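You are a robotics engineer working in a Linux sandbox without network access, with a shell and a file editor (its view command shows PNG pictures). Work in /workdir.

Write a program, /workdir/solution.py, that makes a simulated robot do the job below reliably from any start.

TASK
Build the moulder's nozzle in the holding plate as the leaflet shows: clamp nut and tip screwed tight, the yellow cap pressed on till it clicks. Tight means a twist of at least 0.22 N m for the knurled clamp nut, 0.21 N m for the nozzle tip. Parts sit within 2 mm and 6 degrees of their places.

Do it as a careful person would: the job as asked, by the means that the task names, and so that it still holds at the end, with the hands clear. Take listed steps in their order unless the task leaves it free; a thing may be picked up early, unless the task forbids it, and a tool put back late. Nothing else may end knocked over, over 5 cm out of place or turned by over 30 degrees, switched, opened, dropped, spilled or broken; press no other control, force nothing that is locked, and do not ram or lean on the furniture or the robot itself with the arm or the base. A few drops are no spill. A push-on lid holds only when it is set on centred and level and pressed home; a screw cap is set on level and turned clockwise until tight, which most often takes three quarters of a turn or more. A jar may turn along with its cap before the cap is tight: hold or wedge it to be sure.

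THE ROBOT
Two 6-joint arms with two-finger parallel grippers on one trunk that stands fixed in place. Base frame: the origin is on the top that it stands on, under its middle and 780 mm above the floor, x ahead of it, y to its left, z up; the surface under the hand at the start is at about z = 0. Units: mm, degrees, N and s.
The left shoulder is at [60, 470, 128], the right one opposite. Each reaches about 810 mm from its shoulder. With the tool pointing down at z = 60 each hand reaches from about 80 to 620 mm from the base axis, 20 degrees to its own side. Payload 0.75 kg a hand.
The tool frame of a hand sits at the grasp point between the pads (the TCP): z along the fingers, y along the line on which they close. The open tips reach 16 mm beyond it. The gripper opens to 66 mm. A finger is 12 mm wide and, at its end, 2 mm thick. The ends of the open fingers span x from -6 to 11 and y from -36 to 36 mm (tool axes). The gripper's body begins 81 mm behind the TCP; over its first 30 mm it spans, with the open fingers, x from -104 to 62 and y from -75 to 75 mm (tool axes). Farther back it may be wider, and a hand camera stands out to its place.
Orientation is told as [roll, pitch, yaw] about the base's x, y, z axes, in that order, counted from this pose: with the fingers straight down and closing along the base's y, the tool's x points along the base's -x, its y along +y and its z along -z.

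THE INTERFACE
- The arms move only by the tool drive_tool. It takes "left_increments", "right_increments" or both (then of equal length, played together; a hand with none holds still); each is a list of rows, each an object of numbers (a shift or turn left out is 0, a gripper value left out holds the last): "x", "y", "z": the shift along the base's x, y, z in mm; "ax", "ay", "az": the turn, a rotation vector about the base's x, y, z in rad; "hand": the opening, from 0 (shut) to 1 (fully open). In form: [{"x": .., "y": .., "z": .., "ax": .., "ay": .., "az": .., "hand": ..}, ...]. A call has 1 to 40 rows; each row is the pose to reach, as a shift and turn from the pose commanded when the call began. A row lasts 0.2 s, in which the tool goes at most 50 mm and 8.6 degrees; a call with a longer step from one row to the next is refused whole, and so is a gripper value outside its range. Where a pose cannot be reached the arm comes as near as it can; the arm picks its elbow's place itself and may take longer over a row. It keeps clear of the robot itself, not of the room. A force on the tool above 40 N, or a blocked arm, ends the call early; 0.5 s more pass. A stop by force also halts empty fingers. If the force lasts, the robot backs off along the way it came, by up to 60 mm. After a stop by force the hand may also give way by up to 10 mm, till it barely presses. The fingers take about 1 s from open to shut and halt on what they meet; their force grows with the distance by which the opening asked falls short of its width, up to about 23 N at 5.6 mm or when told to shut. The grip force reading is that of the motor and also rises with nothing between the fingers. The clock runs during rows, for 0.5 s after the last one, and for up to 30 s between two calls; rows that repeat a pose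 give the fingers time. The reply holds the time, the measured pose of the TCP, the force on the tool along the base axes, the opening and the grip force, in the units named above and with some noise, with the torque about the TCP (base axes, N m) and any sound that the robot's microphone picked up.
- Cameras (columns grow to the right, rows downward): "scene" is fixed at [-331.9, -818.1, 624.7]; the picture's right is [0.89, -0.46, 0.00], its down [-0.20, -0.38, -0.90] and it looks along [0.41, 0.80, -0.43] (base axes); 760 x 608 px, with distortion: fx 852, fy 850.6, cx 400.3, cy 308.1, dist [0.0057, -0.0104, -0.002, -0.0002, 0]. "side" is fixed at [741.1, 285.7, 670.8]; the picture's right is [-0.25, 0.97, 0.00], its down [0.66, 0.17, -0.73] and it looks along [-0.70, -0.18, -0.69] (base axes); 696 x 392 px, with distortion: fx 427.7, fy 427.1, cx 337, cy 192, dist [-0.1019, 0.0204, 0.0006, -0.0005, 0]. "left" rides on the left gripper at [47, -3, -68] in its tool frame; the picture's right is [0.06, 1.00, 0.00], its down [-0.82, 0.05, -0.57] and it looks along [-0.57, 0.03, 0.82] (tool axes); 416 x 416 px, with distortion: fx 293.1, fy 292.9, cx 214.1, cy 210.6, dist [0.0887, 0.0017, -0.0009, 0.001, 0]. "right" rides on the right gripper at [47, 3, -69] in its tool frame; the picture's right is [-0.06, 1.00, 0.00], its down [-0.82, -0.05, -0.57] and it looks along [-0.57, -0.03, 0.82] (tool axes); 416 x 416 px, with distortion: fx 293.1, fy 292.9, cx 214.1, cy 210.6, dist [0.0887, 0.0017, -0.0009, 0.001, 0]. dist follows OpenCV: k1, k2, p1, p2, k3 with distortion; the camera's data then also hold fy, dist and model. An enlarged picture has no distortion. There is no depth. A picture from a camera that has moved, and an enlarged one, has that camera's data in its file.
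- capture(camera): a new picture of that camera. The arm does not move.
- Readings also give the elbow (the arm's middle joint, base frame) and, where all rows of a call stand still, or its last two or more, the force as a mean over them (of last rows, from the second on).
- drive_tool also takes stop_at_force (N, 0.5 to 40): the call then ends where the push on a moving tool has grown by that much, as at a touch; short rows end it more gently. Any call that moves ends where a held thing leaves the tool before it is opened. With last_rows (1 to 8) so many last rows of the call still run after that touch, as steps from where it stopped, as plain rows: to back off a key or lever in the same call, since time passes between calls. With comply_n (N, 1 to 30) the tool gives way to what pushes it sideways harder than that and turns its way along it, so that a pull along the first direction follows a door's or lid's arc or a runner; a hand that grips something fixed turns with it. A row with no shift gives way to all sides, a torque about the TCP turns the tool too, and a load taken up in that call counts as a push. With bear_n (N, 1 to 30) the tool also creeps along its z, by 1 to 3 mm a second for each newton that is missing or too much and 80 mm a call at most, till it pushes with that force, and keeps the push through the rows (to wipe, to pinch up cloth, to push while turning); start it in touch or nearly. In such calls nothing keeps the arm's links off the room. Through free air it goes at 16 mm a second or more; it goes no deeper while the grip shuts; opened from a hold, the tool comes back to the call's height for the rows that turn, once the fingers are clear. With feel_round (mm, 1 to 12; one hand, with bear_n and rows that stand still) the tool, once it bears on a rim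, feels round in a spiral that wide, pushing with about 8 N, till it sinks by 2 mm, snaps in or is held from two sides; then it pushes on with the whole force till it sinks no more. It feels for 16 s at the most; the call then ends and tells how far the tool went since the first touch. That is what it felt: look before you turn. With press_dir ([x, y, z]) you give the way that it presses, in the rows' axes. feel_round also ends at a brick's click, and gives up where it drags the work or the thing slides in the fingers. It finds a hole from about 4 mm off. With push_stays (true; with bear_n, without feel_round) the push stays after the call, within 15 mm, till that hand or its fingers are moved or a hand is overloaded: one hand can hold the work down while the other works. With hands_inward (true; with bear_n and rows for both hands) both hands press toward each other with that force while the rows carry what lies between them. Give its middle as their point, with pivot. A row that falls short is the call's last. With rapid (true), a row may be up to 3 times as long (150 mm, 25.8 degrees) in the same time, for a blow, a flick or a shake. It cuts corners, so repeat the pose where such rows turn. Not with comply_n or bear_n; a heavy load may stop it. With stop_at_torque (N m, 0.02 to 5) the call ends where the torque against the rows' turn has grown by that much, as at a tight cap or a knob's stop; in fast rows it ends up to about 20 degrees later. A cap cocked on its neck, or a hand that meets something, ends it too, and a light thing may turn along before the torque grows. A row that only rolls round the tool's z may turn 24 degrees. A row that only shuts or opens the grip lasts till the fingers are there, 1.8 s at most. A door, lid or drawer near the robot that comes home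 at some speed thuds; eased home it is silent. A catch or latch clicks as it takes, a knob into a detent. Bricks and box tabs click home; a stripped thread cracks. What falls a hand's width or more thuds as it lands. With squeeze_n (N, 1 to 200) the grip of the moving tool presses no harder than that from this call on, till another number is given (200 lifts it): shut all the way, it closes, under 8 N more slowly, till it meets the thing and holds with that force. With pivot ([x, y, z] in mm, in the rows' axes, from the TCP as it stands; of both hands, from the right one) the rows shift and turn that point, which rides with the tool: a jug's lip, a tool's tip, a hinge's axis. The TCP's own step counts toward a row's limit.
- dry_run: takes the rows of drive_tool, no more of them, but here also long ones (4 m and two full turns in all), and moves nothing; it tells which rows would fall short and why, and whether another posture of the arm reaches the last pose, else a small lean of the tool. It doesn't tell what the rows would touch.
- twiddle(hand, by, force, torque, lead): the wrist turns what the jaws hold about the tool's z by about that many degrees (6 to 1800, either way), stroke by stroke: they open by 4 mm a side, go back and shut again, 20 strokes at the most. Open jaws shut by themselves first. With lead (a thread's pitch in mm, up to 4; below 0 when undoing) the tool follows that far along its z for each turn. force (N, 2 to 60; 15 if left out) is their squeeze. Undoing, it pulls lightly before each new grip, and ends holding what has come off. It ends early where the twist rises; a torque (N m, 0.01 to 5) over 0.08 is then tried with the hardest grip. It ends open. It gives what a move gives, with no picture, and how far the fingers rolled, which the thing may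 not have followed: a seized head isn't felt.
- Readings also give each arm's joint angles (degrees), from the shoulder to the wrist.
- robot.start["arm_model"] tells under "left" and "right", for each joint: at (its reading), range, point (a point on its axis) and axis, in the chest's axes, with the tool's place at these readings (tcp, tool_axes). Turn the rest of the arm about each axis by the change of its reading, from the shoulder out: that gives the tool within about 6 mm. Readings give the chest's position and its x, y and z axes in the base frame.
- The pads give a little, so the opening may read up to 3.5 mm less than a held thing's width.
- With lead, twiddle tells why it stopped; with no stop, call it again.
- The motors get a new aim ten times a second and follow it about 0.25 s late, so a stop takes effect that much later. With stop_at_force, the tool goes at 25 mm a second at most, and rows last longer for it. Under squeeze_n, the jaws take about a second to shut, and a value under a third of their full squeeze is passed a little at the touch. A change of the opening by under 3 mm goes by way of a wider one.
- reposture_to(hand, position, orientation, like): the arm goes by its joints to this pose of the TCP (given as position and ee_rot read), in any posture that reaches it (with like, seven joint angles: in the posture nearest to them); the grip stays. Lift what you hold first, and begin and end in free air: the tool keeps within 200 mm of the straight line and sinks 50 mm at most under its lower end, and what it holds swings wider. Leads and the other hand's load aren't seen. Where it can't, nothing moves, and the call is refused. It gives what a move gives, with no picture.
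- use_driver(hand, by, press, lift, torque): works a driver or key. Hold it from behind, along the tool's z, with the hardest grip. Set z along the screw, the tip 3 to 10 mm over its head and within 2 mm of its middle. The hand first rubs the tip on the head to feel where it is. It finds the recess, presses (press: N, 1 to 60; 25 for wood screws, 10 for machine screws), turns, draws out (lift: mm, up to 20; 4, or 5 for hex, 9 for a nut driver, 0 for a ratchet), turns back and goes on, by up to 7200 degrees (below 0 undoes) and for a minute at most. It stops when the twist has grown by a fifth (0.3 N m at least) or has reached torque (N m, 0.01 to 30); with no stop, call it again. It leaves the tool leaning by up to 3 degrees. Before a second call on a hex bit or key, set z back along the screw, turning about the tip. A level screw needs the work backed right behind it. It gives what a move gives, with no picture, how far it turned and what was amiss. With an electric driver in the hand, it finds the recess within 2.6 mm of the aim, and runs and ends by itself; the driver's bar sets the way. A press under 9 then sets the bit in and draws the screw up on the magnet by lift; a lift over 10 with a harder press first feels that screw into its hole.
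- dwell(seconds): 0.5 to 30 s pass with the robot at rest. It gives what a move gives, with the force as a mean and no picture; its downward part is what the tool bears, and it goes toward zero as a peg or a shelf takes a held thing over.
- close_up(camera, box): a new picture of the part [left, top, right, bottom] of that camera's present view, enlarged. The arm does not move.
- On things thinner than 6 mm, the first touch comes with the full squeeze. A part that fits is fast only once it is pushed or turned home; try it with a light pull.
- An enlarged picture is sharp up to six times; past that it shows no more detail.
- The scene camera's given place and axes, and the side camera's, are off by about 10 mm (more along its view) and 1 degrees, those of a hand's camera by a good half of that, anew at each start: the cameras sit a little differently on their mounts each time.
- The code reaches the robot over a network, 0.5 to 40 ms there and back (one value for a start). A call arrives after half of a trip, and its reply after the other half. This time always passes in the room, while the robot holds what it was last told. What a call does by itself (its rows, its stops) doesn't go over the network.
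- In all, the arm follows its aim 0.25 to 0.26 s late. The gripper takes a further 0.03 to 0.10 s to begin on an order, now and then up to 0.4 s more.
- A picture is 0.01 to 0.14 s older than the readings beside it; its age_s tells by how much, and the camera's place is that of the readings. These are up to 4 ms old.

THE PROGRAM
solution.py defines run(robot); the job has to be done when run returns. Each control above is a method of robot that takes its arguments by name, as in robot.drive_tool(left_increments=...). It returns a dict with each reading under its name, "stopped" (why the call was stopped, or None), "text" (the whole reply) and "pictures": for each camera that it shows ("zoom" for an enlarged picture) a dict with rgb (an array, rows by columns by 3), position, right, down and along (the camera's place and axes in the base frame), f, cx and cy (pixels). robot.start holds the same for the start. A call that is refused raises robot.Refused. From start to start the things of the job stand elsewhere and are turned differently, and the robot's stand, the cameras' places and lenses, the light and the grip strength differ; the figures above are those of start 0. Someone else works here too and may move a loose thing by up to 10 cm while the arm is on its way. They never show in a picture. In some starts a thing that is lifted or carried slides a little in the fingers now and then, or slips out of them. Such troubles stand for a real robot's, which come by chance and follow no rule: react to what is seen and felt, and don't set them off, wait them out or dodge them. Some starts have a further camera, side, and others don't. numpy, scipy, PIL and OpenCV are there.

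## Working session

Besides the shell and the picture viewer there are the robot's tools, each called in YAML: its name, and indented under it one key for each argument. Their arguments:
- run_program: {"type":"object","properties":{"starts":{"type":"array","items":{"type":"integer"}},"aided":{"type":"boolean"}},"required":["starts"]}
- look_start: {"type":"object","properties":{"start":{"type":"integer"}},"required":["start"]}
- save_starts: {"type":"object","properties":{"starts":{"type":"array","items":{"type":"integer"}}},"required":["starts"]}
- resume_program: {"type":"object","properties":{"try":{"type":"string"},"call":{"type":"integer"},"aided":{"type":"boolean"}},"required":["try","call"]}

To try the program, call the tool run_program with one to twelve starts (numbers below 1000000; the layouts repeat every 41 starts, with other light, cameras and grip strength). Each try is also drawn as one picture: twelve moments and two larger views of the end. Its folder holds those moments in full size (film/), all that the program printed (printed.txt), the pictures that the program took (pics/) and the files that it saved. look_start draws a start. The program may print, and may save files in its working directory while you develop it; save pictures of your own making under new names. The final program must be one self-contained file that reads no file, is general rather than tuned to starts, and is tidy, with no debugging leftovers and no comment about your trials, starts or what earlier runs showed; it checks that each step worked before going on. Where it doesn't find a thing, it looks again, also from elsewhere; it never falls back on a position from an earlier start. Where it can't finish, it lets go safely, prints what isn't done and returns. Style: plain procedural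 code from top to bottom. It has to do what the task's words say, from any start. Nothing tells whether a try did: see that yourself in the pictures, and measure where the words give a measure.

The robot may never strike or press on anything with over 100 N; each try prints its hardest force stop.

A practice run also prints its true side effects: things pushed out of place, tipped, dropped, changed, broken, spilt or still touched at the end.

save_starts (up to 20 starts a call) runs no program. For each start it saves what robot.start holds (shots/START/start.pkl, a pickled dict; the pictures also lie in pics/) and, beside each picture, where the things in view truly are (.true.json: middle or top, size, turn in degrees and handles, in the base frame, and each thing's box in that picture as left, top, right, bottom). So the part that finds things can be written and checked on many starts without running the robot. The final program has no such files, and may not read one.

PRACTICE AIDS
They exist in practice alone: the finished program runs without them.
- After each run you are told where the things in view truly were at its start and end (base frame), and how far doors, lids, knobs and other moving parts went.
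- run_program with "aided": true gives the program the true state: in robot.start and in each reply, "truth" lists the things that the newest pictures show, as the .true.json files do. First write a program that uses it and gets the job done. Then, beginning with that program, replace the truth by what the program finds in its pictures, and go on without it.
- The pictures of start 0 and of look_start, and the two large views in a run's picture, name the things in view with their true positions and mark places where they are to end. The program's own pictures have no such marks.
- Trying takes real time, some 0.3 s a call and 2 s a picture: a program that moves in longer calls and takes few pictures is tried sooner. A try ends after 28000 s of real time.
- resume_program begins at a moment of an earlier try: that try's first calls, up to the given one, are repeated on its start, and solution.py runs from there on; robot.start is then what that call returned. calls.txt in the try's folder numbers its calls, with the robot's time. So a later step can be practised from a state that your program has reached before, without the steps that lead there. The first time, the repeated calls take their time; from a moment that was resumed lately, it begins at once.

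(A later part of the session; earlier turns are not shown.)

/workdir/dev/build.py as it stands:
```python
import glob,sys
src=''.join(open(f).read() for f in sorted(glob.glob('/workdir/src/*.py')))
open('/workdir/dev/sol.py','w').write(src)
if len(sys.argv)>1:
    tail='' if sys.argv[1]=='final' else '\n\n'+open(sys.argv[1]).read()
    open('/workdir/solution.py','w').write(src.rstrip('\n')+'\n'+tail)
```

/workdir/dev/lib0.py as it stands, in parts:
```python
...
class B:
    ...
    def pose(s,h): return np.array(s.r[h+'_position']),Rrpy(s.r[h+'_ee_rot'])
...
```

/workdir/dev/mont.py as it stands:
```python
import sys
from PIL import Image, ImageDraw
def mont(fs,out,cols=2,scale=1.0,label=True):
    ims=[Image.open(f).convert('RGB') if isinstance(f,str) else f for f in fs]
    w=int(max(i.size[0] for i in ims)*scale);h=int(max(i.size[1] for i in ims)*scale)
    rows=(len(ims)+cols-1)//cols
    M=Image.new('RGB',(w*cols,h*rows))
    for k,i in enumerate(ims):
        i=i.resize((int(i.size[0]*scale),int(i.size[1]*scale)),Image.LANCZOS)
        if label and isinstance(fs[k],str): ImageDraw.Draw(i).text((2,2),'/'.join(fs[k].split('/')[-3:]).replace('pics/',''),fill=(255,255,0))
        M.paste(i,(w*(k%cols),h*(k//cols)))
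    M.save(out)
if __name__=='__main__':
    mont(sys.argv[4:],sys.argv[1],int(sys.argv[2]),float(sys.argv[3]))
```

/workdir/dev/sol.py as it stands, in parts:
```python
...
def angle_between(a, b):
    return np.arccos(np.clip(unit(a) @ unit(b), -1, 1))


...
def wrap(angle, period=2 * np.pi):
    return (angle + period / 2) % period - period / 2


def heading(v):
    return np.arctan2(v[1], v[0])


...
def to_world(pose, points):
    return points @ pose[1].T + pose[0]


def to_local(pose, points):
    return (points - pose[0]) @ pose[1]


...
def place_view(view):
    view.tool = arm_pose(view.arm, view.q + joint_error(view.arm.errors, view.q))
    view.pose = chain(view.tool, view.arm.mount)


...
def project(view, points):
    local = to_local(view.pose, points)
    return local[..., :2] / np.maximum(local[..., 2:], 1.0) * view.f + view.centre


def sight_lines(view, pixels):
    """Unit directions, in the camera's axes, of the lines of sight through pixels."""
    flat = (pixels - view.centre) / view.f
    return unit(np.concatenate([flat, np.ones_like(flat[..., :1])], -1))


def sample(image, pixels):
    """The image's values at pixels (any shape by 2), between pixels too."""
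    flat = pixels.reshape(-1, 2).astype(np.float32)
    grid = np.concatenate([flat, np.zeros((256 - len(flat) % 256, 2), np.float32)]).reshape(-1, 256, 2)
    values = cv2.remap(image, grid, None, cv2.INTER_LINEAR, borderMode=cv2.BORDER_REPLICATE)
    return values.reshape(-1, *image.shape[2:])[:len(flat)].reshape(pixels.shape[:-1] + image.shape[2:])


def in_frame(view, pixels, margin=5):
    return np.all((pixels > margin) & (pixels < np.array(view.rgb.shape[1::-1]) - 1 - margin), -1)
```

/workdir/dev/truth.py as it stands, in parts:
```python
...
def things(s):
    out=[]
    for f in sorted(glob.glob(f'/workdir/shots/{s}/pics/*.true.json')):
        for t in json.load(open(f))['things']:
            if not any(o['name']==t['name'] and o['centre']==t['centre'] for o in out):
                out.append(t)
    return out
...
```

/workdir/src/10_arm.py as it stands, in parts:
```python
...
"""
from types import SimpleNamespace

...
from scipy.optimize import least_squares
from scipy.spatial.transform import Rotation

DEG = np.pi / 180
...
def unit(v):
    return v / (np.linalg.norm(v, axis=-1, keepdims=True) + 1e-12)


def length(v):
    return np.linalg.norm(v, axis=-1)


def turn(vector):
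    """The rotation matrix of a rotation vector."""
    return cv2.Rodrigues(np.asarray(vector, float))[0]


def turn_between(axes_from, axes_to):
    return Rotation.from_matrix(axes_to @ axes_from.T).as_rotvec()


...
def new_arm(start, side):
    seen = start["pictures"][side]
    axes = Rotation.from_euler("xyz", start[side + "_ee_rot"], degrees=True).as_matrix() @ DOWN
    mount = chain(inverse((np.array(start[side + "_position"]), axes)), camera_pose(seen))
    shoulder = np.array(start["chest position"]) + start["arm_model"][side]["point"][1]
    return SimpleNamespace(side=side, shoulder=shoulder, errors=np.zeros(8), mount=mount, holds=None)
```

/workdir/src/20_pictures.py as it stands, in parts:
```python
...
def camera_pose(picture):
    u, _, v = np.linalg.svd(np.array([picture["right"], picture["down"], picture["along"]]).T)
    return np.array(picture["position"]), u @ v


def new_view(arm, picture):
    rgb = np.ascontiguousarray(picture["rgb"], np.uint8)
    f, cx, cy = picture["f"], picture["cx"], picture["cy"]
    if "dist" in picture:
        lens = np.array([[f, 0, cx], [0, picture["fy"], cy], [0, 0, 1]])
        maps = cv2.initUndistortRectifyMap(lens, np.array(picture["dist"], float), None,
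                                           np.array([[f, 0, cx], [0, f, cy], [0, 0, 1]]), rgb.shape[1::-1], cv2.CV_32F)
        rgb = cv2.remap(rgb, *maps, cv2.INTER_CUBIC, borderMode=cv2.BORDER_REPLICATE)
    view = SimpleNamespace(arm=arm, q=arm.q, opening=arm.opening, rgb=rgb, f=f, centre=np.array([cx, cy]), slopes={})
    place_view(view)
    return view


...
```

View /workdir/dev/m2.png

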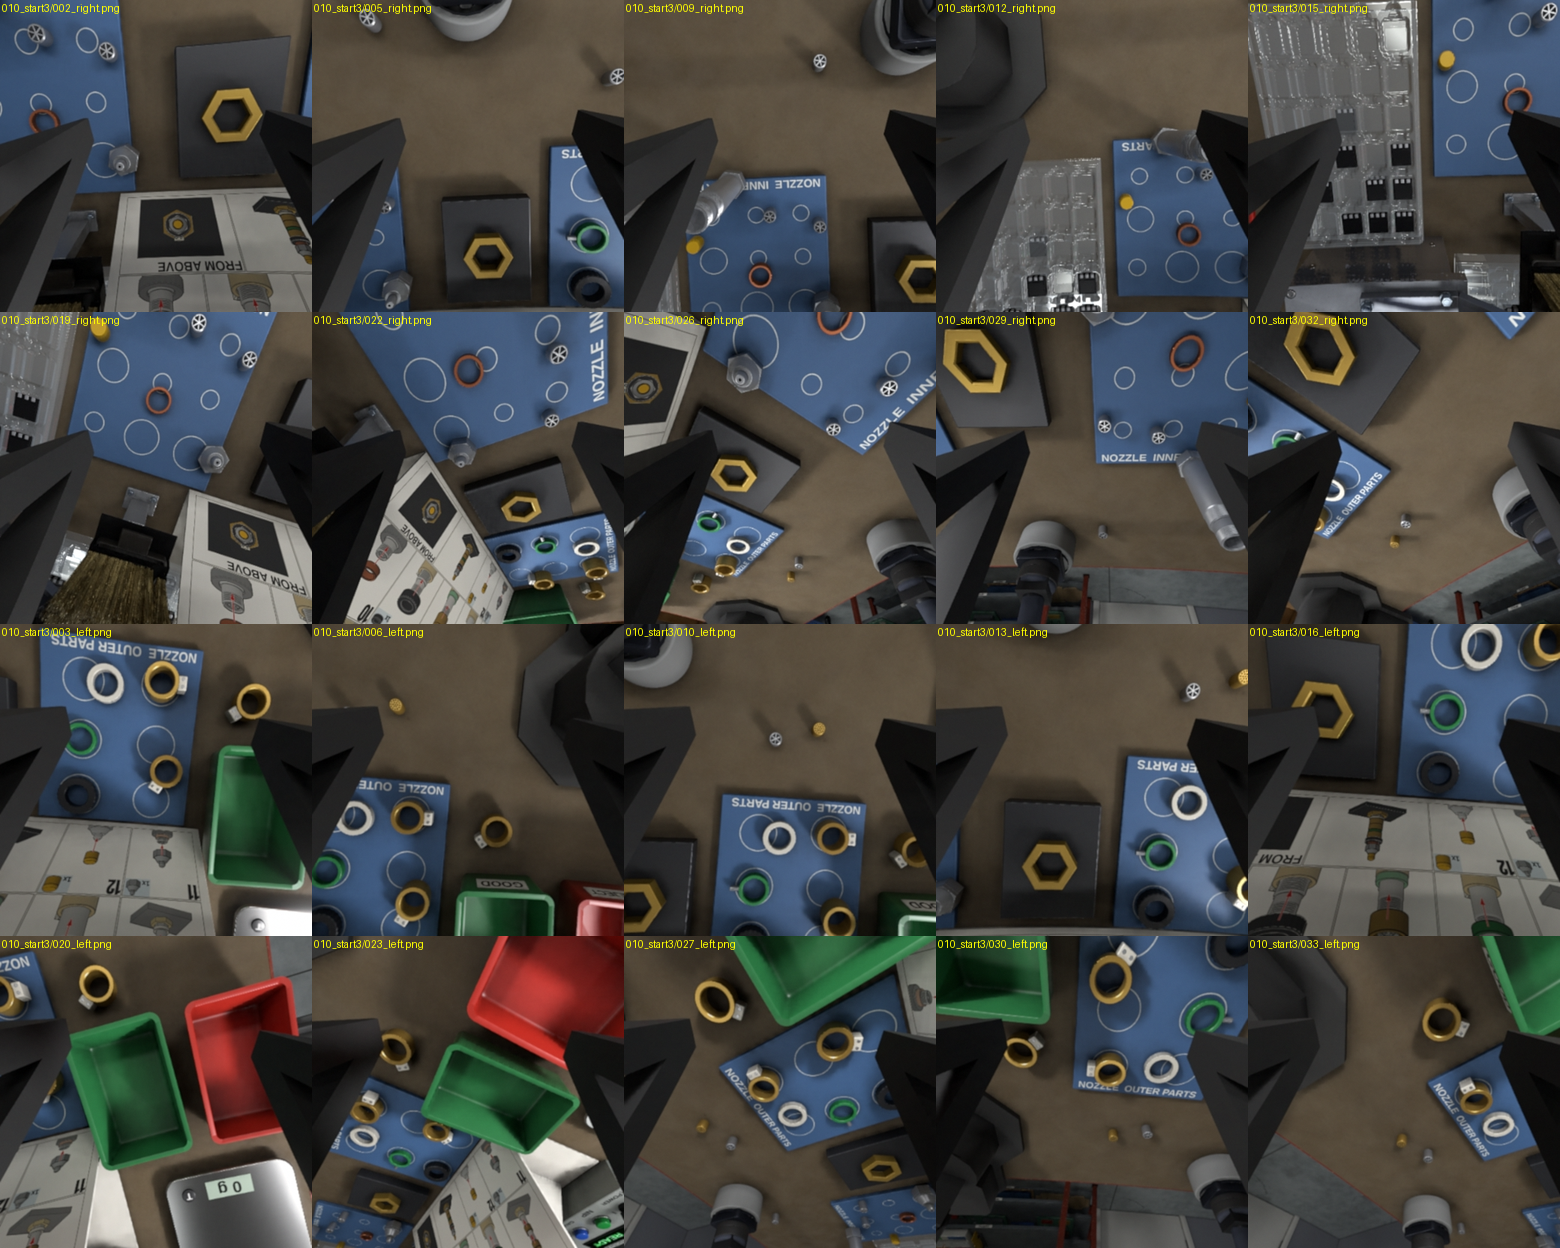

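```bash
cd /workdir && cat > src/30_calibration.py <<'EOF'
# ---------------------------------------------------------------- self-calibration

MAT_TOP = 8.0
MAP_CORNER, MAP_SHAPE = np.array([-60.0, -440.0]), (560, 1060)


def map_points(level):
    """The points of the bench map, one to a millimetre, at a height."""
    cells = np.indices(MAP_SHAPE).transpose(1, 2, 0) + MAP_CORNER
    return np.dstack([cells, np.broadcast_to(level, MAP_SHAPE)]).astype(np.float32)


def top_view(view, points):
    """The view as seen from straight above, and where it shows the bench."""
    pixels = project(view, points).astype(np.float32)
    near = length(points - view.pose[0]) < 1.6 * view.pose[0][2]
    shown = cv2.remap(past_fingers(view, 7.0), pixels, None, cv2.INTER_NEAREST) > 0
    return cv2.remap(view.rgb, pixels, None, cv2.INTER_CUBIC), shown & near & in_frame(view, pixels)


def is_blue(rgb):
    r, g, b = np.moveaxis(rgb.astype(np.float32), -1, 0)
    return (b > 1.35 * r + 6) & (b > 1.08 * g)


def landmarks(view, points):
    rgb, shown = top_view(view, points)
    grey = cv2.cvtColor(rgb, cv2.COLOR_RGB2GRAY)
    sift = cv2.SIFT_create(contrastThreshold=0.02, enable_precise_upscale=True)
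    found = sift.detect(grey, cv2.erode(shown.astype(np.uint8), np.ones((13, 13))))
    found = [cv2.KeyPoint(*at, size, 0) for at, size in {(k.pt, k.size) for k in found if k.size < 16}]
    if len(found) < 8:
        return None
    found, looks = sift.compute(grey, found)
    at = np.array([k.pt for k in found])
    places = np.c_[at[:, ::-1] + MAP_CORNER, np.full(len(at), MAT_TOP)]
    on_mat = sample(cv2.blur(is_blue(rgb).astype(np.float32), (15, 15)), at) > 0.4
    return SimpleNamespace(places=places, looks=looks, on_mat=on_mat, lines=sight_lines(view, project(view, places)))


def shared_landmarks(views, gate):
    """Rows of: two views, a landmark's line of sight in each, and whether it seems printed on a mat."""
    points = map_points(MAT_TOP)
    marks = [landmarks(view, points) for view in views]
    rows = [np.zeros((0, 9))]
    for (i, a), (j, b) in combinations([(i, m) for i, m in enumerate(marks) if m], 2):
        unlike = np.where(cdist(a.places, b.places) < gate, cdist(a.looks, b.looks), 400.0)
        best = unlike.argmin(1)
        first, second = np.sort(unlike, 1)[:, :2].T
        sure = np.flatnonzero((first < 0.75 * second) & (first < 220) & (unlike.argmin(0)[best] == np.arange(len(best))))
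        if len(sure) >= 5:
            sure = sure[np.linspace(0, len(sure) - 1, min(len(sure), 50)).astype(int)]
            rows.append(np.c_[np.tile([i, j], (len(sure), 1)), a.lines[sure], b.lines[best[sure]], a.on_mat[sure]])
    return np.concatenate(rows)


def landmark_gaps(views, shared):
    """By how much the two lines of sight to each landmark miss each other, in space and at the mats' height."""
    places, axes = (np.array([view.pose[k] for view in views]) for k in (0, 1))
    i, j = shared[:, :2].T.astype(int)
    a, b = np.einsum("nij,nj->ni", axes[i], shared[:, 2:5]), np.einsum("nij,nj->ni", axes[j], shared[:, 5:8])
    flat = places[i] + a * (MAT_TOP - places[i, 2:]) / a[:, 2:] - places[j] - b * (MAT_TOP - places[j, 2:]) / b[:, 2:]
    base = places[j] - places[i]
    return np.sum(flat * unit(np.cross(base, a + b)), 1), flat[:, :2]


def calibrate(job, views):
    """Find the joints' errors and the cameras' mounts from landmarks that several views share."""
    spread = np.tile(np.r_[np.array([1.5, 2, 2, 3, 2, 2, 2, 2]) * DEG, 4, 4, 4, np.full(3, 0.5 * DEG)], 2)

    def adopt(guess):
        for arm, values in zip(job.arms, (guess * spread).reshape(2, -1)):
            arm.errors = values[:8]
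            arm.mount = arm.given_mount[0] + values[8:11], turn(values[11:]) @ arm.given_mount[1]
        for view in views:
            place_view(view)

    def misfit(guess):
        adopt(guess)
        spatial, flat = landmark_gaps(views, shared)
        return np.r_[spatial * weight * ~printed, (flat * (weight * printed)[:, None]).ravel(), guess]

    guess = np.zeros(len(spread))
    adopt(guess)
    for gate, scales in ((110, (20, 10, 5, 2.5)), (30, (2, 1, 0.7))):
        shared = shared_landmarks(views, gate)
        for scale in scales:
            spatial, flat = landmark_gaps(views, shared)
            printed = (shared[:, 8] > 0) & (length(flat) < 3 * scale)
            weight = 1 / np.hypot(scale, np.where(printed, length(flat), spatial))
            guess = least_squares(misfit, guess, max_nfev=4).x
            adopt(guess)
    job.cal = (shared, printed, *landmark_gaps(views, shared))
    return printed.sum() > 100 and np.median(length(flat[printed])) < 1.5


EOF
python3 - <<'EOF'
import re
s=open('/workdir/src/10_arm.py').read()
s=s.replace("from types import SimpleNamespace","from itertools import combinations, product\nfrom types import SimpleNamespace")
s=s.replace("from scipy.spatial.transform","from scipy.spatial.distance import cdist\nfrom scipy.spatial.transform")
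s=s.replace("mount=mount, holds=None","mount=mount, given_mount=mount, holds=None")
open('/workdir/src/10_arm.py','w').write(s)
EOF
cat > src/25_tmp.py <<'EOF'
def past_fingers(view, margin):
    m=np.ones((416,416),np.uint8)
    cv2.fillPoly(m,[np.array([[0,90],[140,90],[145,200],[60,416],[0,416]]),np.array([[416,100],[310,100],[305,200],[380,416],[416,416]])],0)
    return m


EOF
python3 dev/build.py
cat > dev/c1.py <<'EOF'
import sys,pickle,time; sys.path.insert(0,'/workdir/dev')
from sol import *
np.set_printoptions(precision=2,suppress=True,linewidth=160)
for s in sys.argv[1:]:
    arms,views=pickle.load(open(f'/workdir/runs/010_start{s}/survey.pkl','rb'))
    for a in arms: a.given_mount=a.mount
    job=SimpleNamespace(arms=arms); t=time.time()
    ok=calibrate(job,views); sh,pr,sp,fl=job.cal
    print(s,ok,round(time.time()-t,1),len(sh),pr.sum(),np.median(length(fl[pr])).round(2),np.median(abs(sp[~pr])).round(2))
    for a in arms: print('  ',a.errors/DEG,a.mount[0],turn_between(a.given_mount[1],a.mount[1])/DEG)
    pickle.dump((arms,views),open(f'/workdir/runs/010_start{s}/cal.pkl','wb'))
EOF
python3 dev/c1.py 0 2 3 4 6 14 15 16 18 19 30 36
```

```text
0 True 6.1 1035 560 0.23 0.19
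   [-0.09 -0.2   0.34 -0.53  0.62 -1.11  1.08  0.15] [ 46.65  -0.29 -69.79] [-0.1   0.13 -0.1 ]
   [ 0.63  0.1   0.07 -1.87  1.24 -2.61  0.34 -0.07] [ 44.02   5.28 -66.93] [-0.02 -0.46 -0.19]
2 True 5.7 529 279 0.28 0.34
   [-0.77 -0.52 -0.59  0.77 -0.91 -1.52 -0.88  0.02] [ 33.35  -4.38 -56.28] [-0.12  0.57 -0.07]
   [-0.35 -0.03 -0.14 -0.19  0.42 -0.71 -0.71  0.11] [ 44.3    2.99 -67.96] [-0.27 -0.03 -0.04]
3 True 5.6 974 493 0.39 0.27
   [ 1.49 -0.37 -0.27 -1.23  2.44 -2.34 -0.37  0.56] [ 31.83  -2.89 -59.82] [ 0.06  0.33 -0.13]
   [ 1.01 -0.08 -0.15 -0.39 -2.15 -1.16 -0.42 -0.28] [ 43.7   -2.11 -61.53] [ 0.8   0.02 -0.02]
4 True 5.4 739 386 0.36 0.3
   [-0.17  0.1  -0.15  0.76  0.21 -0.8   1.06 -1.54] [ 55.32  -0.2  -71.79] [ 0.28  0.1  -0.09]
   [-0.68 -0.36  0.25  2.5  -0.53 -0.94  0.74  0.09] [ 34.39  -1.14 -58.74] [-0.35  0.16 -0.02]
6 True 5.7 984 282 0.35 0.16
   [ 0.27 -0.27 -0.05 -1.73 -2.55  0.3  -0.16  0.5 ] [ 41.73  -1.38 -66.14] [-0.14 -0.32  0.  ]
   [-0.32  0.13 -0.12 -0.1  -1.68 -4.51  0.59 -0.1 ] [ 45.98   0.88 -61.73] [ 0.06 -0.25 -0.26]
14 True 6.0 908 588 0.27 0.27
   [-0.54  0.62 -0.31  0.85 -1.16 -3.42 -0.62 -0.99] [ 43.88   1.15 -58.89] [ 0.16  0.05 -0.27]
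   [ 0.39  1.05 -0.91 -2.94  1.93  0.11 -1.27  0.03] [ 49.51  -0.58 -66.81] [ 0.06 -0.21  0.05]
15 True 6.1 767 463 0.28 0.37
   [ 1.44  0.44 -0.39 -2.01  1.61  1.61  0.12  0.6 ] [ 51.08  -4.04 -71.97] [0.29 0.06 0.11]
   [ 2.36  0.09 -0.42 -4.58 -2.62 -2.5   0.28 -0.53] [ 52.98   3.77 -74.64] [-0.22 -0.66 -0.17]
16 True 6.2 967 563 0.37 0.3
   [-0.57  0.07 -0.25 -0.37 -0.34  2.44 -1.32  0.15] [ 55.19  -5.12 -72.77] [0.16 0.86 0.17]
   [-0.26 -0.15  0.38 -1.31  1.94  2.52  0.23 -0.15] [ 46.62   0.45 -65.38] [ 0.04 -0.24  0.19]
18 True 7.0 809 193 0.29 0.17
   [ 1.18  0.03  0.01 -2.03  0.31 -2.35  0.92  0.41] [ 54.04   1.45 -68.93] [-0.08  0.16 -0.2 ]
   [ 1.21  0.47 -0.6  -2.14 -1.5   0.85 -0.17  0.06] [ 49.11   7.66 -72.17] [ 0.43  0.03 -0.01]
19 True 6.3 767 464 0.29 0.37
   [-0.57  0.54 -1.01  1.9   0.77 -3.19 -0.68 -0.33] [ 38.79  -7.6  -69.68] [-0.38  0.13 -0.13]
   [-0.3  -0.37  0.49  0.95 -1.13  2.03  0.69 -0.18] [ 45.08  -0.28 -63.64] [ 0.   -0.03  0.17]
30 True 6.6 1240 521 0.38 0.28
   [ 0.49 -0.68  1.54  0.06 -1.64 -0.5   4.16  0.78] [ 50.95  -0.09 -71.3 ] [-0.43  0.66 -0.07]
   [-1.9  -0.75  0.3   6.78 -1.33  0.07  0.78  0.27] [ 47.71   4.55 -72.3 ] [ 0.55  0.42 -0.02]
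36 True 6.6 826 483 0.3 0.32
   [ 0.89 -0.17  0.03 -1.13  0.14 -1.99 -0.31  0.04] [ 52.57  -4.34 -81.13] [-0.04  0.   -0.11]
   [ 0.55  0.57 -0.32 -1.01 -1.68 -0.39 -1.08 -0.02] [ 45.6    7.34 -65.31] [-0.15 -0.36 -0.08]
```

```bash
cd /workdir && cat > dev/c2.py <<'EOF'
import sys,pickle,time; sys.path.insert(0,'/workdir/dev')
from sol import *
from mont import mont
from PIL import Image
ims=[]
for s in (2,3,36):
    arms,views=pickle.load(open(f'/workdir/runs/010_start{s}/cal.pkl','rb'))
    for a in arms:
        vs=[v for v in views if v.arm is a]
        im=np.mean([v.rgb for v in vs],0); im=np.clip(im*2.2,0,255).astype(np.uint8)
        v=vs[0]
        for sy in(-1,1):
            for p in ([-6,33*sy,16],[6,33*sy,16],[6,33*sy,0]):
                px=project(v,to_world(v.tool,np.array(p,float)))
                cv2.circle(im,tuple(int(round(x)) for x in px),2,(255,0,0),-1)
        ims.append(Image.fromarray(im))
mont(ims,'dev/m2.png',3,1.2)
EOF
python3 dev/c2.py
```

```text
(no output)
```

View /workdir/dev/m2.png

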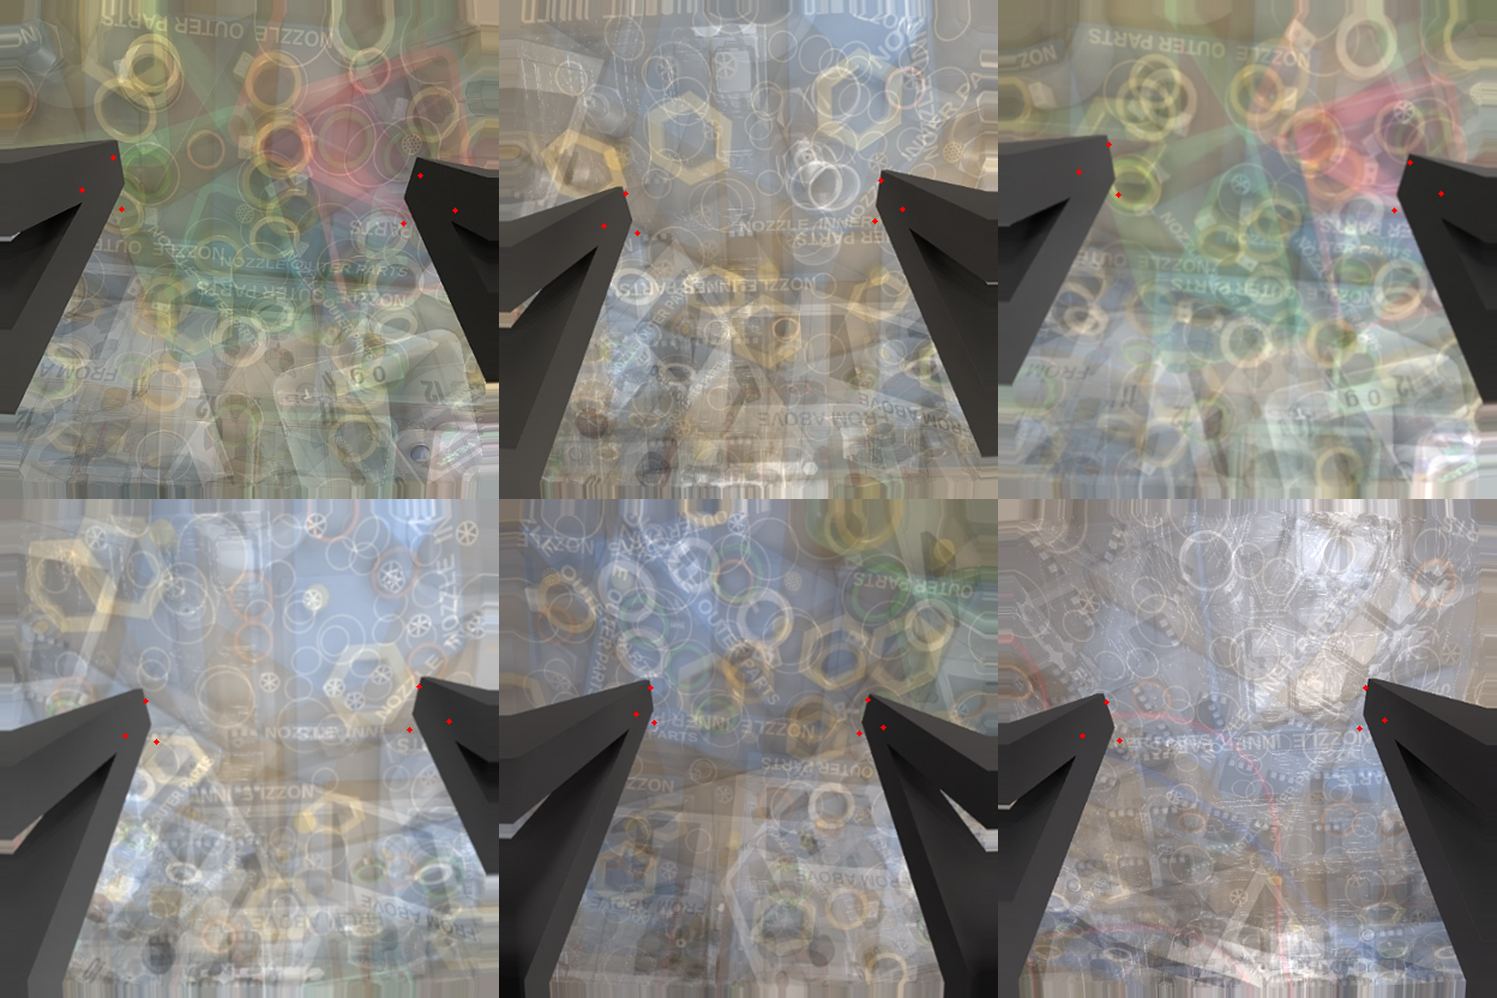

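```bash
cd /workdir && python3 - <<'EOF'
import pickle
L=pickle.load(open('runs/008_start1/log.pkl','rb'))
print(type(L),len(L))
def d(x,k=0):
    if isinstance(x,dict): return {a:d(b,k+1) for a,b in list(x.items())[:30]} if k<2 else list(x.keys())
    if isinstance(x,(list,tuple)) and len(x)<8 and k<2: return [d(i,k+1) for i in x]
    return type(x).__name__ if not isinstance(x,str) else x[:20]
for e in L[:3]: print(d(e))
EOF
tail -40 runs/008_start1/solution.py; cat dev/lib0.py
```

```text
<class 'dict'> 2
import sys,time; sys.path.insert(0,'/workdir/dev')
from lib0 import *
import kin, truth, os
from study import cam, proj
def run(robot):
    b=B(robot); s=int(os.getcwd().split('start')[-1]); T=truth.things(s)
    park={'left':([230,500,280],tool(0,0)),'right':([330,-400,280],tool(0,0))}
    b.go(park); b.pic('scene'); seen=set()
    for t in b.log[-1]['truth']:
        if 'box' in t or 1:
            c=cam(b.log[0]['pic']); 
            import json
            bx=[u for u in json.load(open(f'/workdir/shots/{s}/pics/000_scene.true.json'))['things'] if u['centre']==t['centre']]
            if not bx or (t['name'],t.get('tilt')) in seen: continue
            seen.add((t['name'],t.get('tilt'))); x0,y0,x1,y1=bx[0]['box']; u,v=(x0+x1)/2,(y0+y1)/2; w=max(50,(y1-y0)*.55)
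            try: b.pic('scene',[u-w*1.25,v-w,u+w*1.25,v+w],t['name'])
            except robot.Refused as e: print(e)
    seen=set()
    for h in('right','left'):
        for t in T:
            c=np.array(t['centre']); key=(t['name'],t.get('tilt'))
            if key in seen or (c[1]>50)!=(h=='left') or c[0]<100: continue
            if t['tilt']<45: seen.add(key)
            for yaw,pitch,d in ((0,20,0),(0,0,55)):
                R=tool(yaw,pitch); top=np.r_[c[:2],t['foot_top_z'][1]]
                p=top+[-d,0,125]-R@np.array([47,0,-68])
                if p[0]>380: p[0]=380; p[2]+=30
                if kin.ik(h,p,R) is None: continue
                if d==0:
                    b.go({h:(np.r_[b.cmd[h][0][:2],185],b.cmd[h][1])}); b.go({h:(np.r_[p[:2],185],R)})
                b.go({h:(p,R)},hold=1); k=cam(b.pic(h,tag=t['name'])); u,v=proj(k,top-[0,0,5]); w=22+max(t['size'][:2])*1.3
                b.pic(h,[max(0,u-w),max(0,v-w),min(416,u+w),min(416,v+w)],t['name'])
        b.go({h:(np.r_[b.cmd[h][0][:2],185],b.cmd[h][1])}); b.go({h:park[h]})
    b.save()
import time, pickle, numpy as np
from scipy.spatial.transform import Rotation as Rot
DOWN=np.diag([-1.,1,-1])
def Rrpy(r): return Rot.from_euler('xyz',r,degrees=True).as_matrix()@DOWN
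def tool(yaw=0,pitch=0,roll=0): return Rrpy([roll,pitch,yaw])
class B:
    def __init__(s,robot):
        s.robot=robot; s.r=robot.start; s.log=[]
        s.cmd={h:s.pose(h) for h in('left','right')}
    def pose(s,h): return np.array(s.r[h+'_position']),Rrpy(s.r[h+'_ee_rot'])
    def go(s,goals,step=40,hold=0,hand=None,**kw):
        n=1
        for h,(p,R) in goals.items():
            n=max(n,int(np.ceil(np.linalg.norm(np.array(p)-s.cmd[h][0])/step)),int(np.ceil(np.degrees(Rot.from_matrix(R@s.cmd[h][1].T).magnitude())/8.3)))
        a={}
        for h,(p,R) in goals.items():
            d=np.array(p)-s.cmd[h][0]; w=Rot.from_matrix(R@s.cmd[h][1].T).as_rotvec()
            rows=[dict(zip(('x','y','z','ax','ay','az'),map(float,np.r_[d,w]*min(1,(i+1)/n)))) for i in range(n+hold)]
            if hand is not None:
                for r in rows: r['hand']=hand
            a[h+'_increments']=rows; s.cmd[h]=(np.array(p,float),R)
        s.r=s.robot.drive_tool(**a,**kw)
        if s.r['stopped']: print('STOP',s.r['stopped'],s.r['text'])
        return s.r
    def pic(s,cam,box=None,tag=''):
        t0=time.time()
        r=s.robot.capture(camera=cam) if box is None else s.robot.close_up(camera=cam,box=box)
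        p=list(r['pictures'].values())[0]
        s.log.append(dict(cam=cam,box=box,tag=tag,pic=p,read={k:v for k,v in s.r.items() if k not in('pictures','text')},truth=r.get('truth'),dt=time.time()-t0))
        return p
    def save(s): pickle.dump(dict(log=s.log,start=s.robot.start),open('log.pkl','wb'))Traceback (most recent call last):
  File "<stdin>", line 8, in <module>
KeyError: slice(None, 3, None)
```

```bash
cd /workdir && rm src/25_tmp.py && cat > src/15_shapes.py <<'EOF'
# ---------------------------------------------------------------- the parts, drawn from the foot up


def turned(outer, inner=(), hexagon=False):
    """A round or hexagonal piece; outer and inner list (width, height) pairs. A hexagon has a corner along y."""
    outer, inner = (np.array(profile, float).reshape(-1, 2) * [0.5, 1] for profile in (outer, inner))
    return SimpleNamespace(outer=outer, inner=inner, hexagon=hexagon, box=None)


def block(low, high):
    return SimpleNamespace(box=np.array([low, high], float))


def depth_in(pieces, points):
    """About how far points lie inside the pieces; negative outside."""
    x, y, z = np.moveaxis(points, -1, 0)
    deepest = np.full(z.shape, -1e3)
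    for piece in pieces:
        if piece.box is not None:
            depth = np.minimum(points - piece.box[0], piece.box[1] - points).min(-1)
        else:
            r = np.maximum(abs(x), abs(x) / 2 + abs(y) * 0.866) if piece.hexagon else np.hypot(x, y)
            radii, heights = piece.outer.T
            depth = np.minimum(np.interp(z, heights, radii) - r, np.minimum(z - heights[0], heights[-1] - z))
            if len(piece.inner):
                depth = np.minimum(depth, r - np.interp(z, *piece.inner.T[::-1], left=-99))
        deepest = np.maximum(deepest, depth)
    return deepest


def along(a, b, spacing=2.0):
    """Rows of a point and the direction there, along a straight edge."""
    count = int(np.clip(length(b - a) / spacing, 1, 30))
    return np.c_[a + np.outer((np.arange(count) + 0.5) / count, b - a), np.tile(unit(b - a), (count, 1))]


def around(radius, height, angles):
    return np.c_[radius * np.cos(angles), radius * np.sin(angles), np.full(len(angles), height)]


def evenly(count):
    return np.arange(count) * 2 * np.pi / count


def sharp_edges(piece):
    if piece.box is not None:
        corners = np.array(list(product(*piece.box.T)))
        return [along(a, b) for a, b in combinations(corners, 2) if np.count_nonzero(a - b) == 1]
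    edges = []
    for profile in piece.outer, piece.inner:
        if piece.hexagon:
            rims = [around(r / 0.866, z, evenly(6) + np.pi / 2) for r, z in profile]
            edges += [along(a, b) for rim in rims for a, b in zip(rim, np.roll(rim, 1, 0))]
            edges += [along(a, b) for low, high in zip(rims, rims[1:]) for a, b in zip(low, high)]
        else:
            edges += [np.c_[around(r, z, evenly(40)), around(1, 0, evenly(40) + np.pi / 2)] for r, z in profile]
    return edges


def outline(kind, eye):
    """The edges of a kind of thing, with the flanks that its round pieces show to an eye in its own frame."""
    edges = [kind.edges]
    for piece in kind.pieces:
        if piece.box is None and not piece.hexagon:
            for (r0, z0), (r1, z1) in zip(piece.outer, piece.outer[1:]):
                cosine = (r0 + (r1 - r0) * (eye[2] - z0) / max(z1 - z0, 0.1)) / (length(eye[:2]) + 1e-6)
                if z1 - z0 > 3 and abs(cosine) < 1:
                    angles = heading(eye) + np.arccos(cosine) * np.array([-1, 1])
                    edges += [along(a, b, 1.5) for a, b in zip(around(r0, z0, angles), around(r1, z1, angles))]
    return np.concatenate(edges)


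def new_kind(name, colour, *pieces, **more):
    kind = SimpleNamespace(name=name, colour=colour, pieces=pieces, **more)
    kind.edges = np.concatenate([edge for piece in pieces for edge in sharp_edges(piece)])
    kind.height = kind.edges[:, 2].max()
    kind.radius = pieces[0].outer[:, 0].max()
    return kind


def ring(width, height, bore, bevel=1.0):
    return turned([(width, 0), (width, height)], [(bore, bevel), (bore, height - bevel), (bore + 2 * bevel, height)])


PLATE = new_kind("holding plate", "brass", turned([(52.5, 20), (52.5, 32)], [(33.2, 20), (33.2, 30.5), (36.2, 32)], True),
                 block((-70, -55, 0), (70, 55, 20)))
BODY = new_kind("nozzle body", "steel",
                turned([(28, 18), (28, 96), (27, 96), (27, 110), (23, 110), (23, 127.2), (21.4, 128)], [(17.2, 127), (19.1, 128)]),
                turned([(32, 0), (32, 18)], hexagon=True))
FILTER = new_kind("melt filter", "brass", turned([(13.8, 0), (16, 1.1), (16, 14.9), (13.8, 16)]))
ELEMENT = new_kind("mixing element", "steel", turned([(13.8, 0), (16, 1.1), (16, 16.9), (13.8, 18)]))
INSULATOR = new_kind("insulating ring", "white", ring(42, 9, 29))
BAND = new_kind("heater band", "brass", ring(40, 20, 29), block((-7, 19, 3), (7, 28, 17)))
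SENSOR = new_kind("sensor ring", "green", ring(38, 9, 29), block((-2, 18, 2.5), (2, 29, 6.5)))
NUT = new_kind("knurled clamp nut", "black", turned([(46, 0), (46, 10.5), (43, 12)], [(27.5, 1), (27.5, 11), (29.5, 12)]))
SEAL = new_kind("copper sealing ring", "copper", ring(30, 8, 24))
TIP = new_kind("nozzle tip", "steel", turned([(32, 0), (32, 15)], hexagon=True),
               turned([(31.5, 15), (19.5, 25.5), (12, 25.5), (12, 34), (8, 36)]))
CAP = new_kind("tip cap", "yellow", turned([(18, 0), (18, 15)]))
KINDS = [PLATE, BODY, FILTER, ELEMENT, INSULATOR, BAND, SENSOR, NUT, SEAL, TIP, CAP]


EOF
cat > src/25_fitting.py <<'EOF'
# ---------------------------------------------------------------- fitting drawings to pictures

DIRECTIONS = 12
CHANCE = np.random.default_rng(0)


def past_fingers(view, margin):
    m=np.ones((416,416),np.uint8)
    cv2.fillPoly(m,[np.array([[0,90],[140,90],[145,200],[60,416],[0,416]]),np.array([[416,100],[310,100],[305,200],[380,416],[416,416]])],0)
    return m


def edge_distances(view):
    """For each direction, how far every pixel is from an edge that runs that way, in quarter pixels."""
    if view.distances is None:
        smooth = cv2.GaussianBlur(np.sqrt(view.rgb.astype(np.float32) + 10), (0, 0), 0.7 if view.f < 400 else 1.3)
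        dx, dy = (cv2.Sobel(smooth, cv2.CV_32F, *order) * 100 for order in ((1, 0), (0, 1)))
        channel = (dx ** 2 + dy ** 2).argmax(-1)[..., None]
        dx, dy = (np.take_along_axis(d, channel, -1)[..., 0] for d in (dx, dy))
        grain = np.percentile(np.hypot(dx, dy), 35) + 3
        edges = cv2.Canny(dx.astype(np.int16), dy.astype(np.int16), 2.5 * grain, 4 * grain, L2gradient=True) > 0
        runs = np.arctan2(dx, -dy)
        maps = [cv2.distanceTransform(np.uint8(~(edges & (abs(wrap(runs - angle, np.pi)) < 17 * DEG))), cv2.DIST_L2, 5)
                for angle in evenly(DIRECTIONS) / 2]
        view.distances = np.uint8(np.minimum(maps, 63) * 4)
    return view.distances


def in_sight(view, points, things):
    """Which points lie in the picture and are not hidden by the things."""
    seen = in_frame(view, project(view, points))
    steps = np.r_[np.arange(0.8, 30, 1.5), np.arange(32, 150, 6)]
    rays = points[:, None] + unit(view.pose[0] - points)[:, None] * steps[:, None]
    for kind, pose in things:
        seen &= depth_in(kind.pieces, to_local(pose, rays)).max(1) < 0.08
    return seen


def seen_edges(view, kind, pose, others):
    """The points of a thing's edges that a view shows, in the thing's frame, and their directions in the picture."""
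    edges = outline(kind, to_local(pose, view.pose[0]))
    edges = edges[in_sight(view, to_world(pose, edges[:, :3]), [(kind, pose), *others])]
    run = project(view, to_world(pose, edges[:, :3] + 0.1 * edges[:, 3:])) - project(view, to_world(pose, edges[:, :3]))
    return edges[:, :3], np.round(heading(run.T) / np.pi * DIRECTIONS).astype(int) % DIRECTIONS


def edge_match(view, points, directions, tolerance):
    """From 0 to 1 for each point: how near it lies to an edge of its direction."""
    pixel = length(points.reshape(-1, 3)[0] - view.pose[0]) / view.f
    worth = 1 / (1 + (np.arange(256, dtype=np.float32) / 4 / max(tolerance / pixel, 1.0)) ** 2)
    at = np.clip(project(view, points) + 0.5, 0, len(view.rgb) - 1).astype(np.int32)
    return worth[edge_distances(view)[directions, at[..., 1], at[..., 0]]]


def fit(kind, pose, views, spread, axes=np.eye(3), others=(), tolerance=0.2, crowd=300, rounds=14):
    """The pose near a given one at which a drawing best matches the views, and the share of it that does.

    spread tells how far it may shift along and turn about the given axes, in mm and degrees."""
    middle = Z * kind.height / 2
    spread = np.array(spread) * [1, 1, 1, DEG, DEG, DEG]

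    def poses(trials):
        turns = Rotation.from_rotvec((trials * spread)[:, 3:] @ axes.T).as_matrix() @ pose[1]
        return to_world(pose, middle) + (trials * spread)[:, :3] @ axes.T - turns @ middle, turns

    mean, scatter, best, share = np.zeros(6), np.eye(6), pose, 0.0
    for k, leeway in enumerate(np.maximum(tolerance, 0.3 * spread[:3].max() * 0.7 ** np.arange(rounds))):
        trials = np.r_[[mean], CHANCE.multivariate_normal(mean, scatter, crowd * (3 if k == 0 else 1))]
        places, turns = poses(trials)
        total, count = np.zeros(len(trials)), 1
        for view in views:
            points, directions = seen_edges(view, kind, (places[0], turns[0]), others)
            if len(points):
                total += edge_match(view, points @ turns.transpose(0, 2, 1) + places[:, None], directions, leeway).sum(1)
                count += len(points)
        order = np.argsort(0.002 * (trials ** 2).sum(1) - total / count)[:crowd // 10]
        best, share = (places[order[0]], turns[order[0]]), total[order[0]] / max(count, 30)
        steps = trials[order] - mean
        mean, scatter = trials[order].mean(0), 0.8 * steps.T @ steps / len(steps) + 0.1 * scatter
    return best, share


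EOF
sed -i 's/slopes={})/distances=None)/' src/20_pictures.py
python3 dev/build.py
cat > dev/dv.py <<'EOF'
import sys,pickle,time; sys.path.insert(0,'/workdir/dev')
from sol import *
import sol, truth
from mont import mont
from PIL import Image
np.set_printoptions(precision=2,suppress=True,linewidth=170)
BYNAME={k.name:k for k in KINDS}
def draw(view,things,text='',others=(),gain=1.0,sc=1):
    im=np.clip(255*(view.rgb/255.)**(1/gain),0,255).astype(np.uint8)
    im=cv2.resize(im,None,fx=sc,fy=sc,interpolation=cv2.INTER_CUBIC)
    for kind,pose in things:
        p,_=seen_edges(view,kind,pose,others)
        for u in (project(view,to_world(pose,p))+.5)*sc-.5: cv2.circle(im,tuple(int(x) for x in (u*16).round()),14,(255,0,0),-1,cv2.LINE_AA,4)
    cv2.putText(im,text,(3,13),0,.45,(255,255,0),1)
    return Image.fromarray(im)
def true_pose(t):
    k=BYNAME[t['name']]; R=turn(Z*t['yaw']*DEG); c=np.array(t['centre'],float)
    return c-R@np.array([0,{'heater band':4,'sensor ring':5}.get(k.name,0),k.height/2]),R
EOF
cat > dev/f1.py <<'EOF'
from dv import *
ims=[]; keep=[]
for s in (1,30):
    L=pickle.load(open(f'/workdir/runs/008_start{s}/log.pkl','rb')); T=truth.things(s)
    for e in L['log']:
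        if e['cam']=='scene' or e['box'] is None: continue
        p=e['pic']; v=SimpleNamespace(rgb=p['rgb'],f=p['f'],centre=np.array([p['cx'],p['cy']]),pose=camera_pose(p),distances=None)
        if p['rgb'].shape[0]!=p['rgb'].shape[1]: continue
        ray=v.pose[1]@sight_lines(v,np.array([208.,208]))
        t=min((t for t in T if t['name']==e['tag']),key=lambda t:angle_between(ray,np.array(t['centre'])-v.pose[0]))
        if t['tilt']>3: continue
        k=BYNAME[t['name']]; t0=time.time()
        r=[fit(k,true_pose(t),[v],(7,7,5,2,2,3)) for i in range(3)]; pose,sh=max(r,key=lambda r:r[1])
        pose,sh=fit(k,pose,[v],(1,1,2,2,2,3),axes=v.pose[1],tolerance=.1)
        keep.append((k.name,v,pose)); ims.append(draw(v,[(k,pose)],f'{len(ims)} {k.name} {sh:.2f} {[round(x[1],2) for x in r]} {time.time()-t0:.1f}s'.replace('np.float64',''),gain=1.4))
pickle.dump(keep,open('/workdir/dev/closeups.pkl','wb'))
print(len(ims)); mont(ims[:20],'/workdir/dev/m2.png',5,.9)
EOF
cd dev && python3 f1.py
```

```text
40
```

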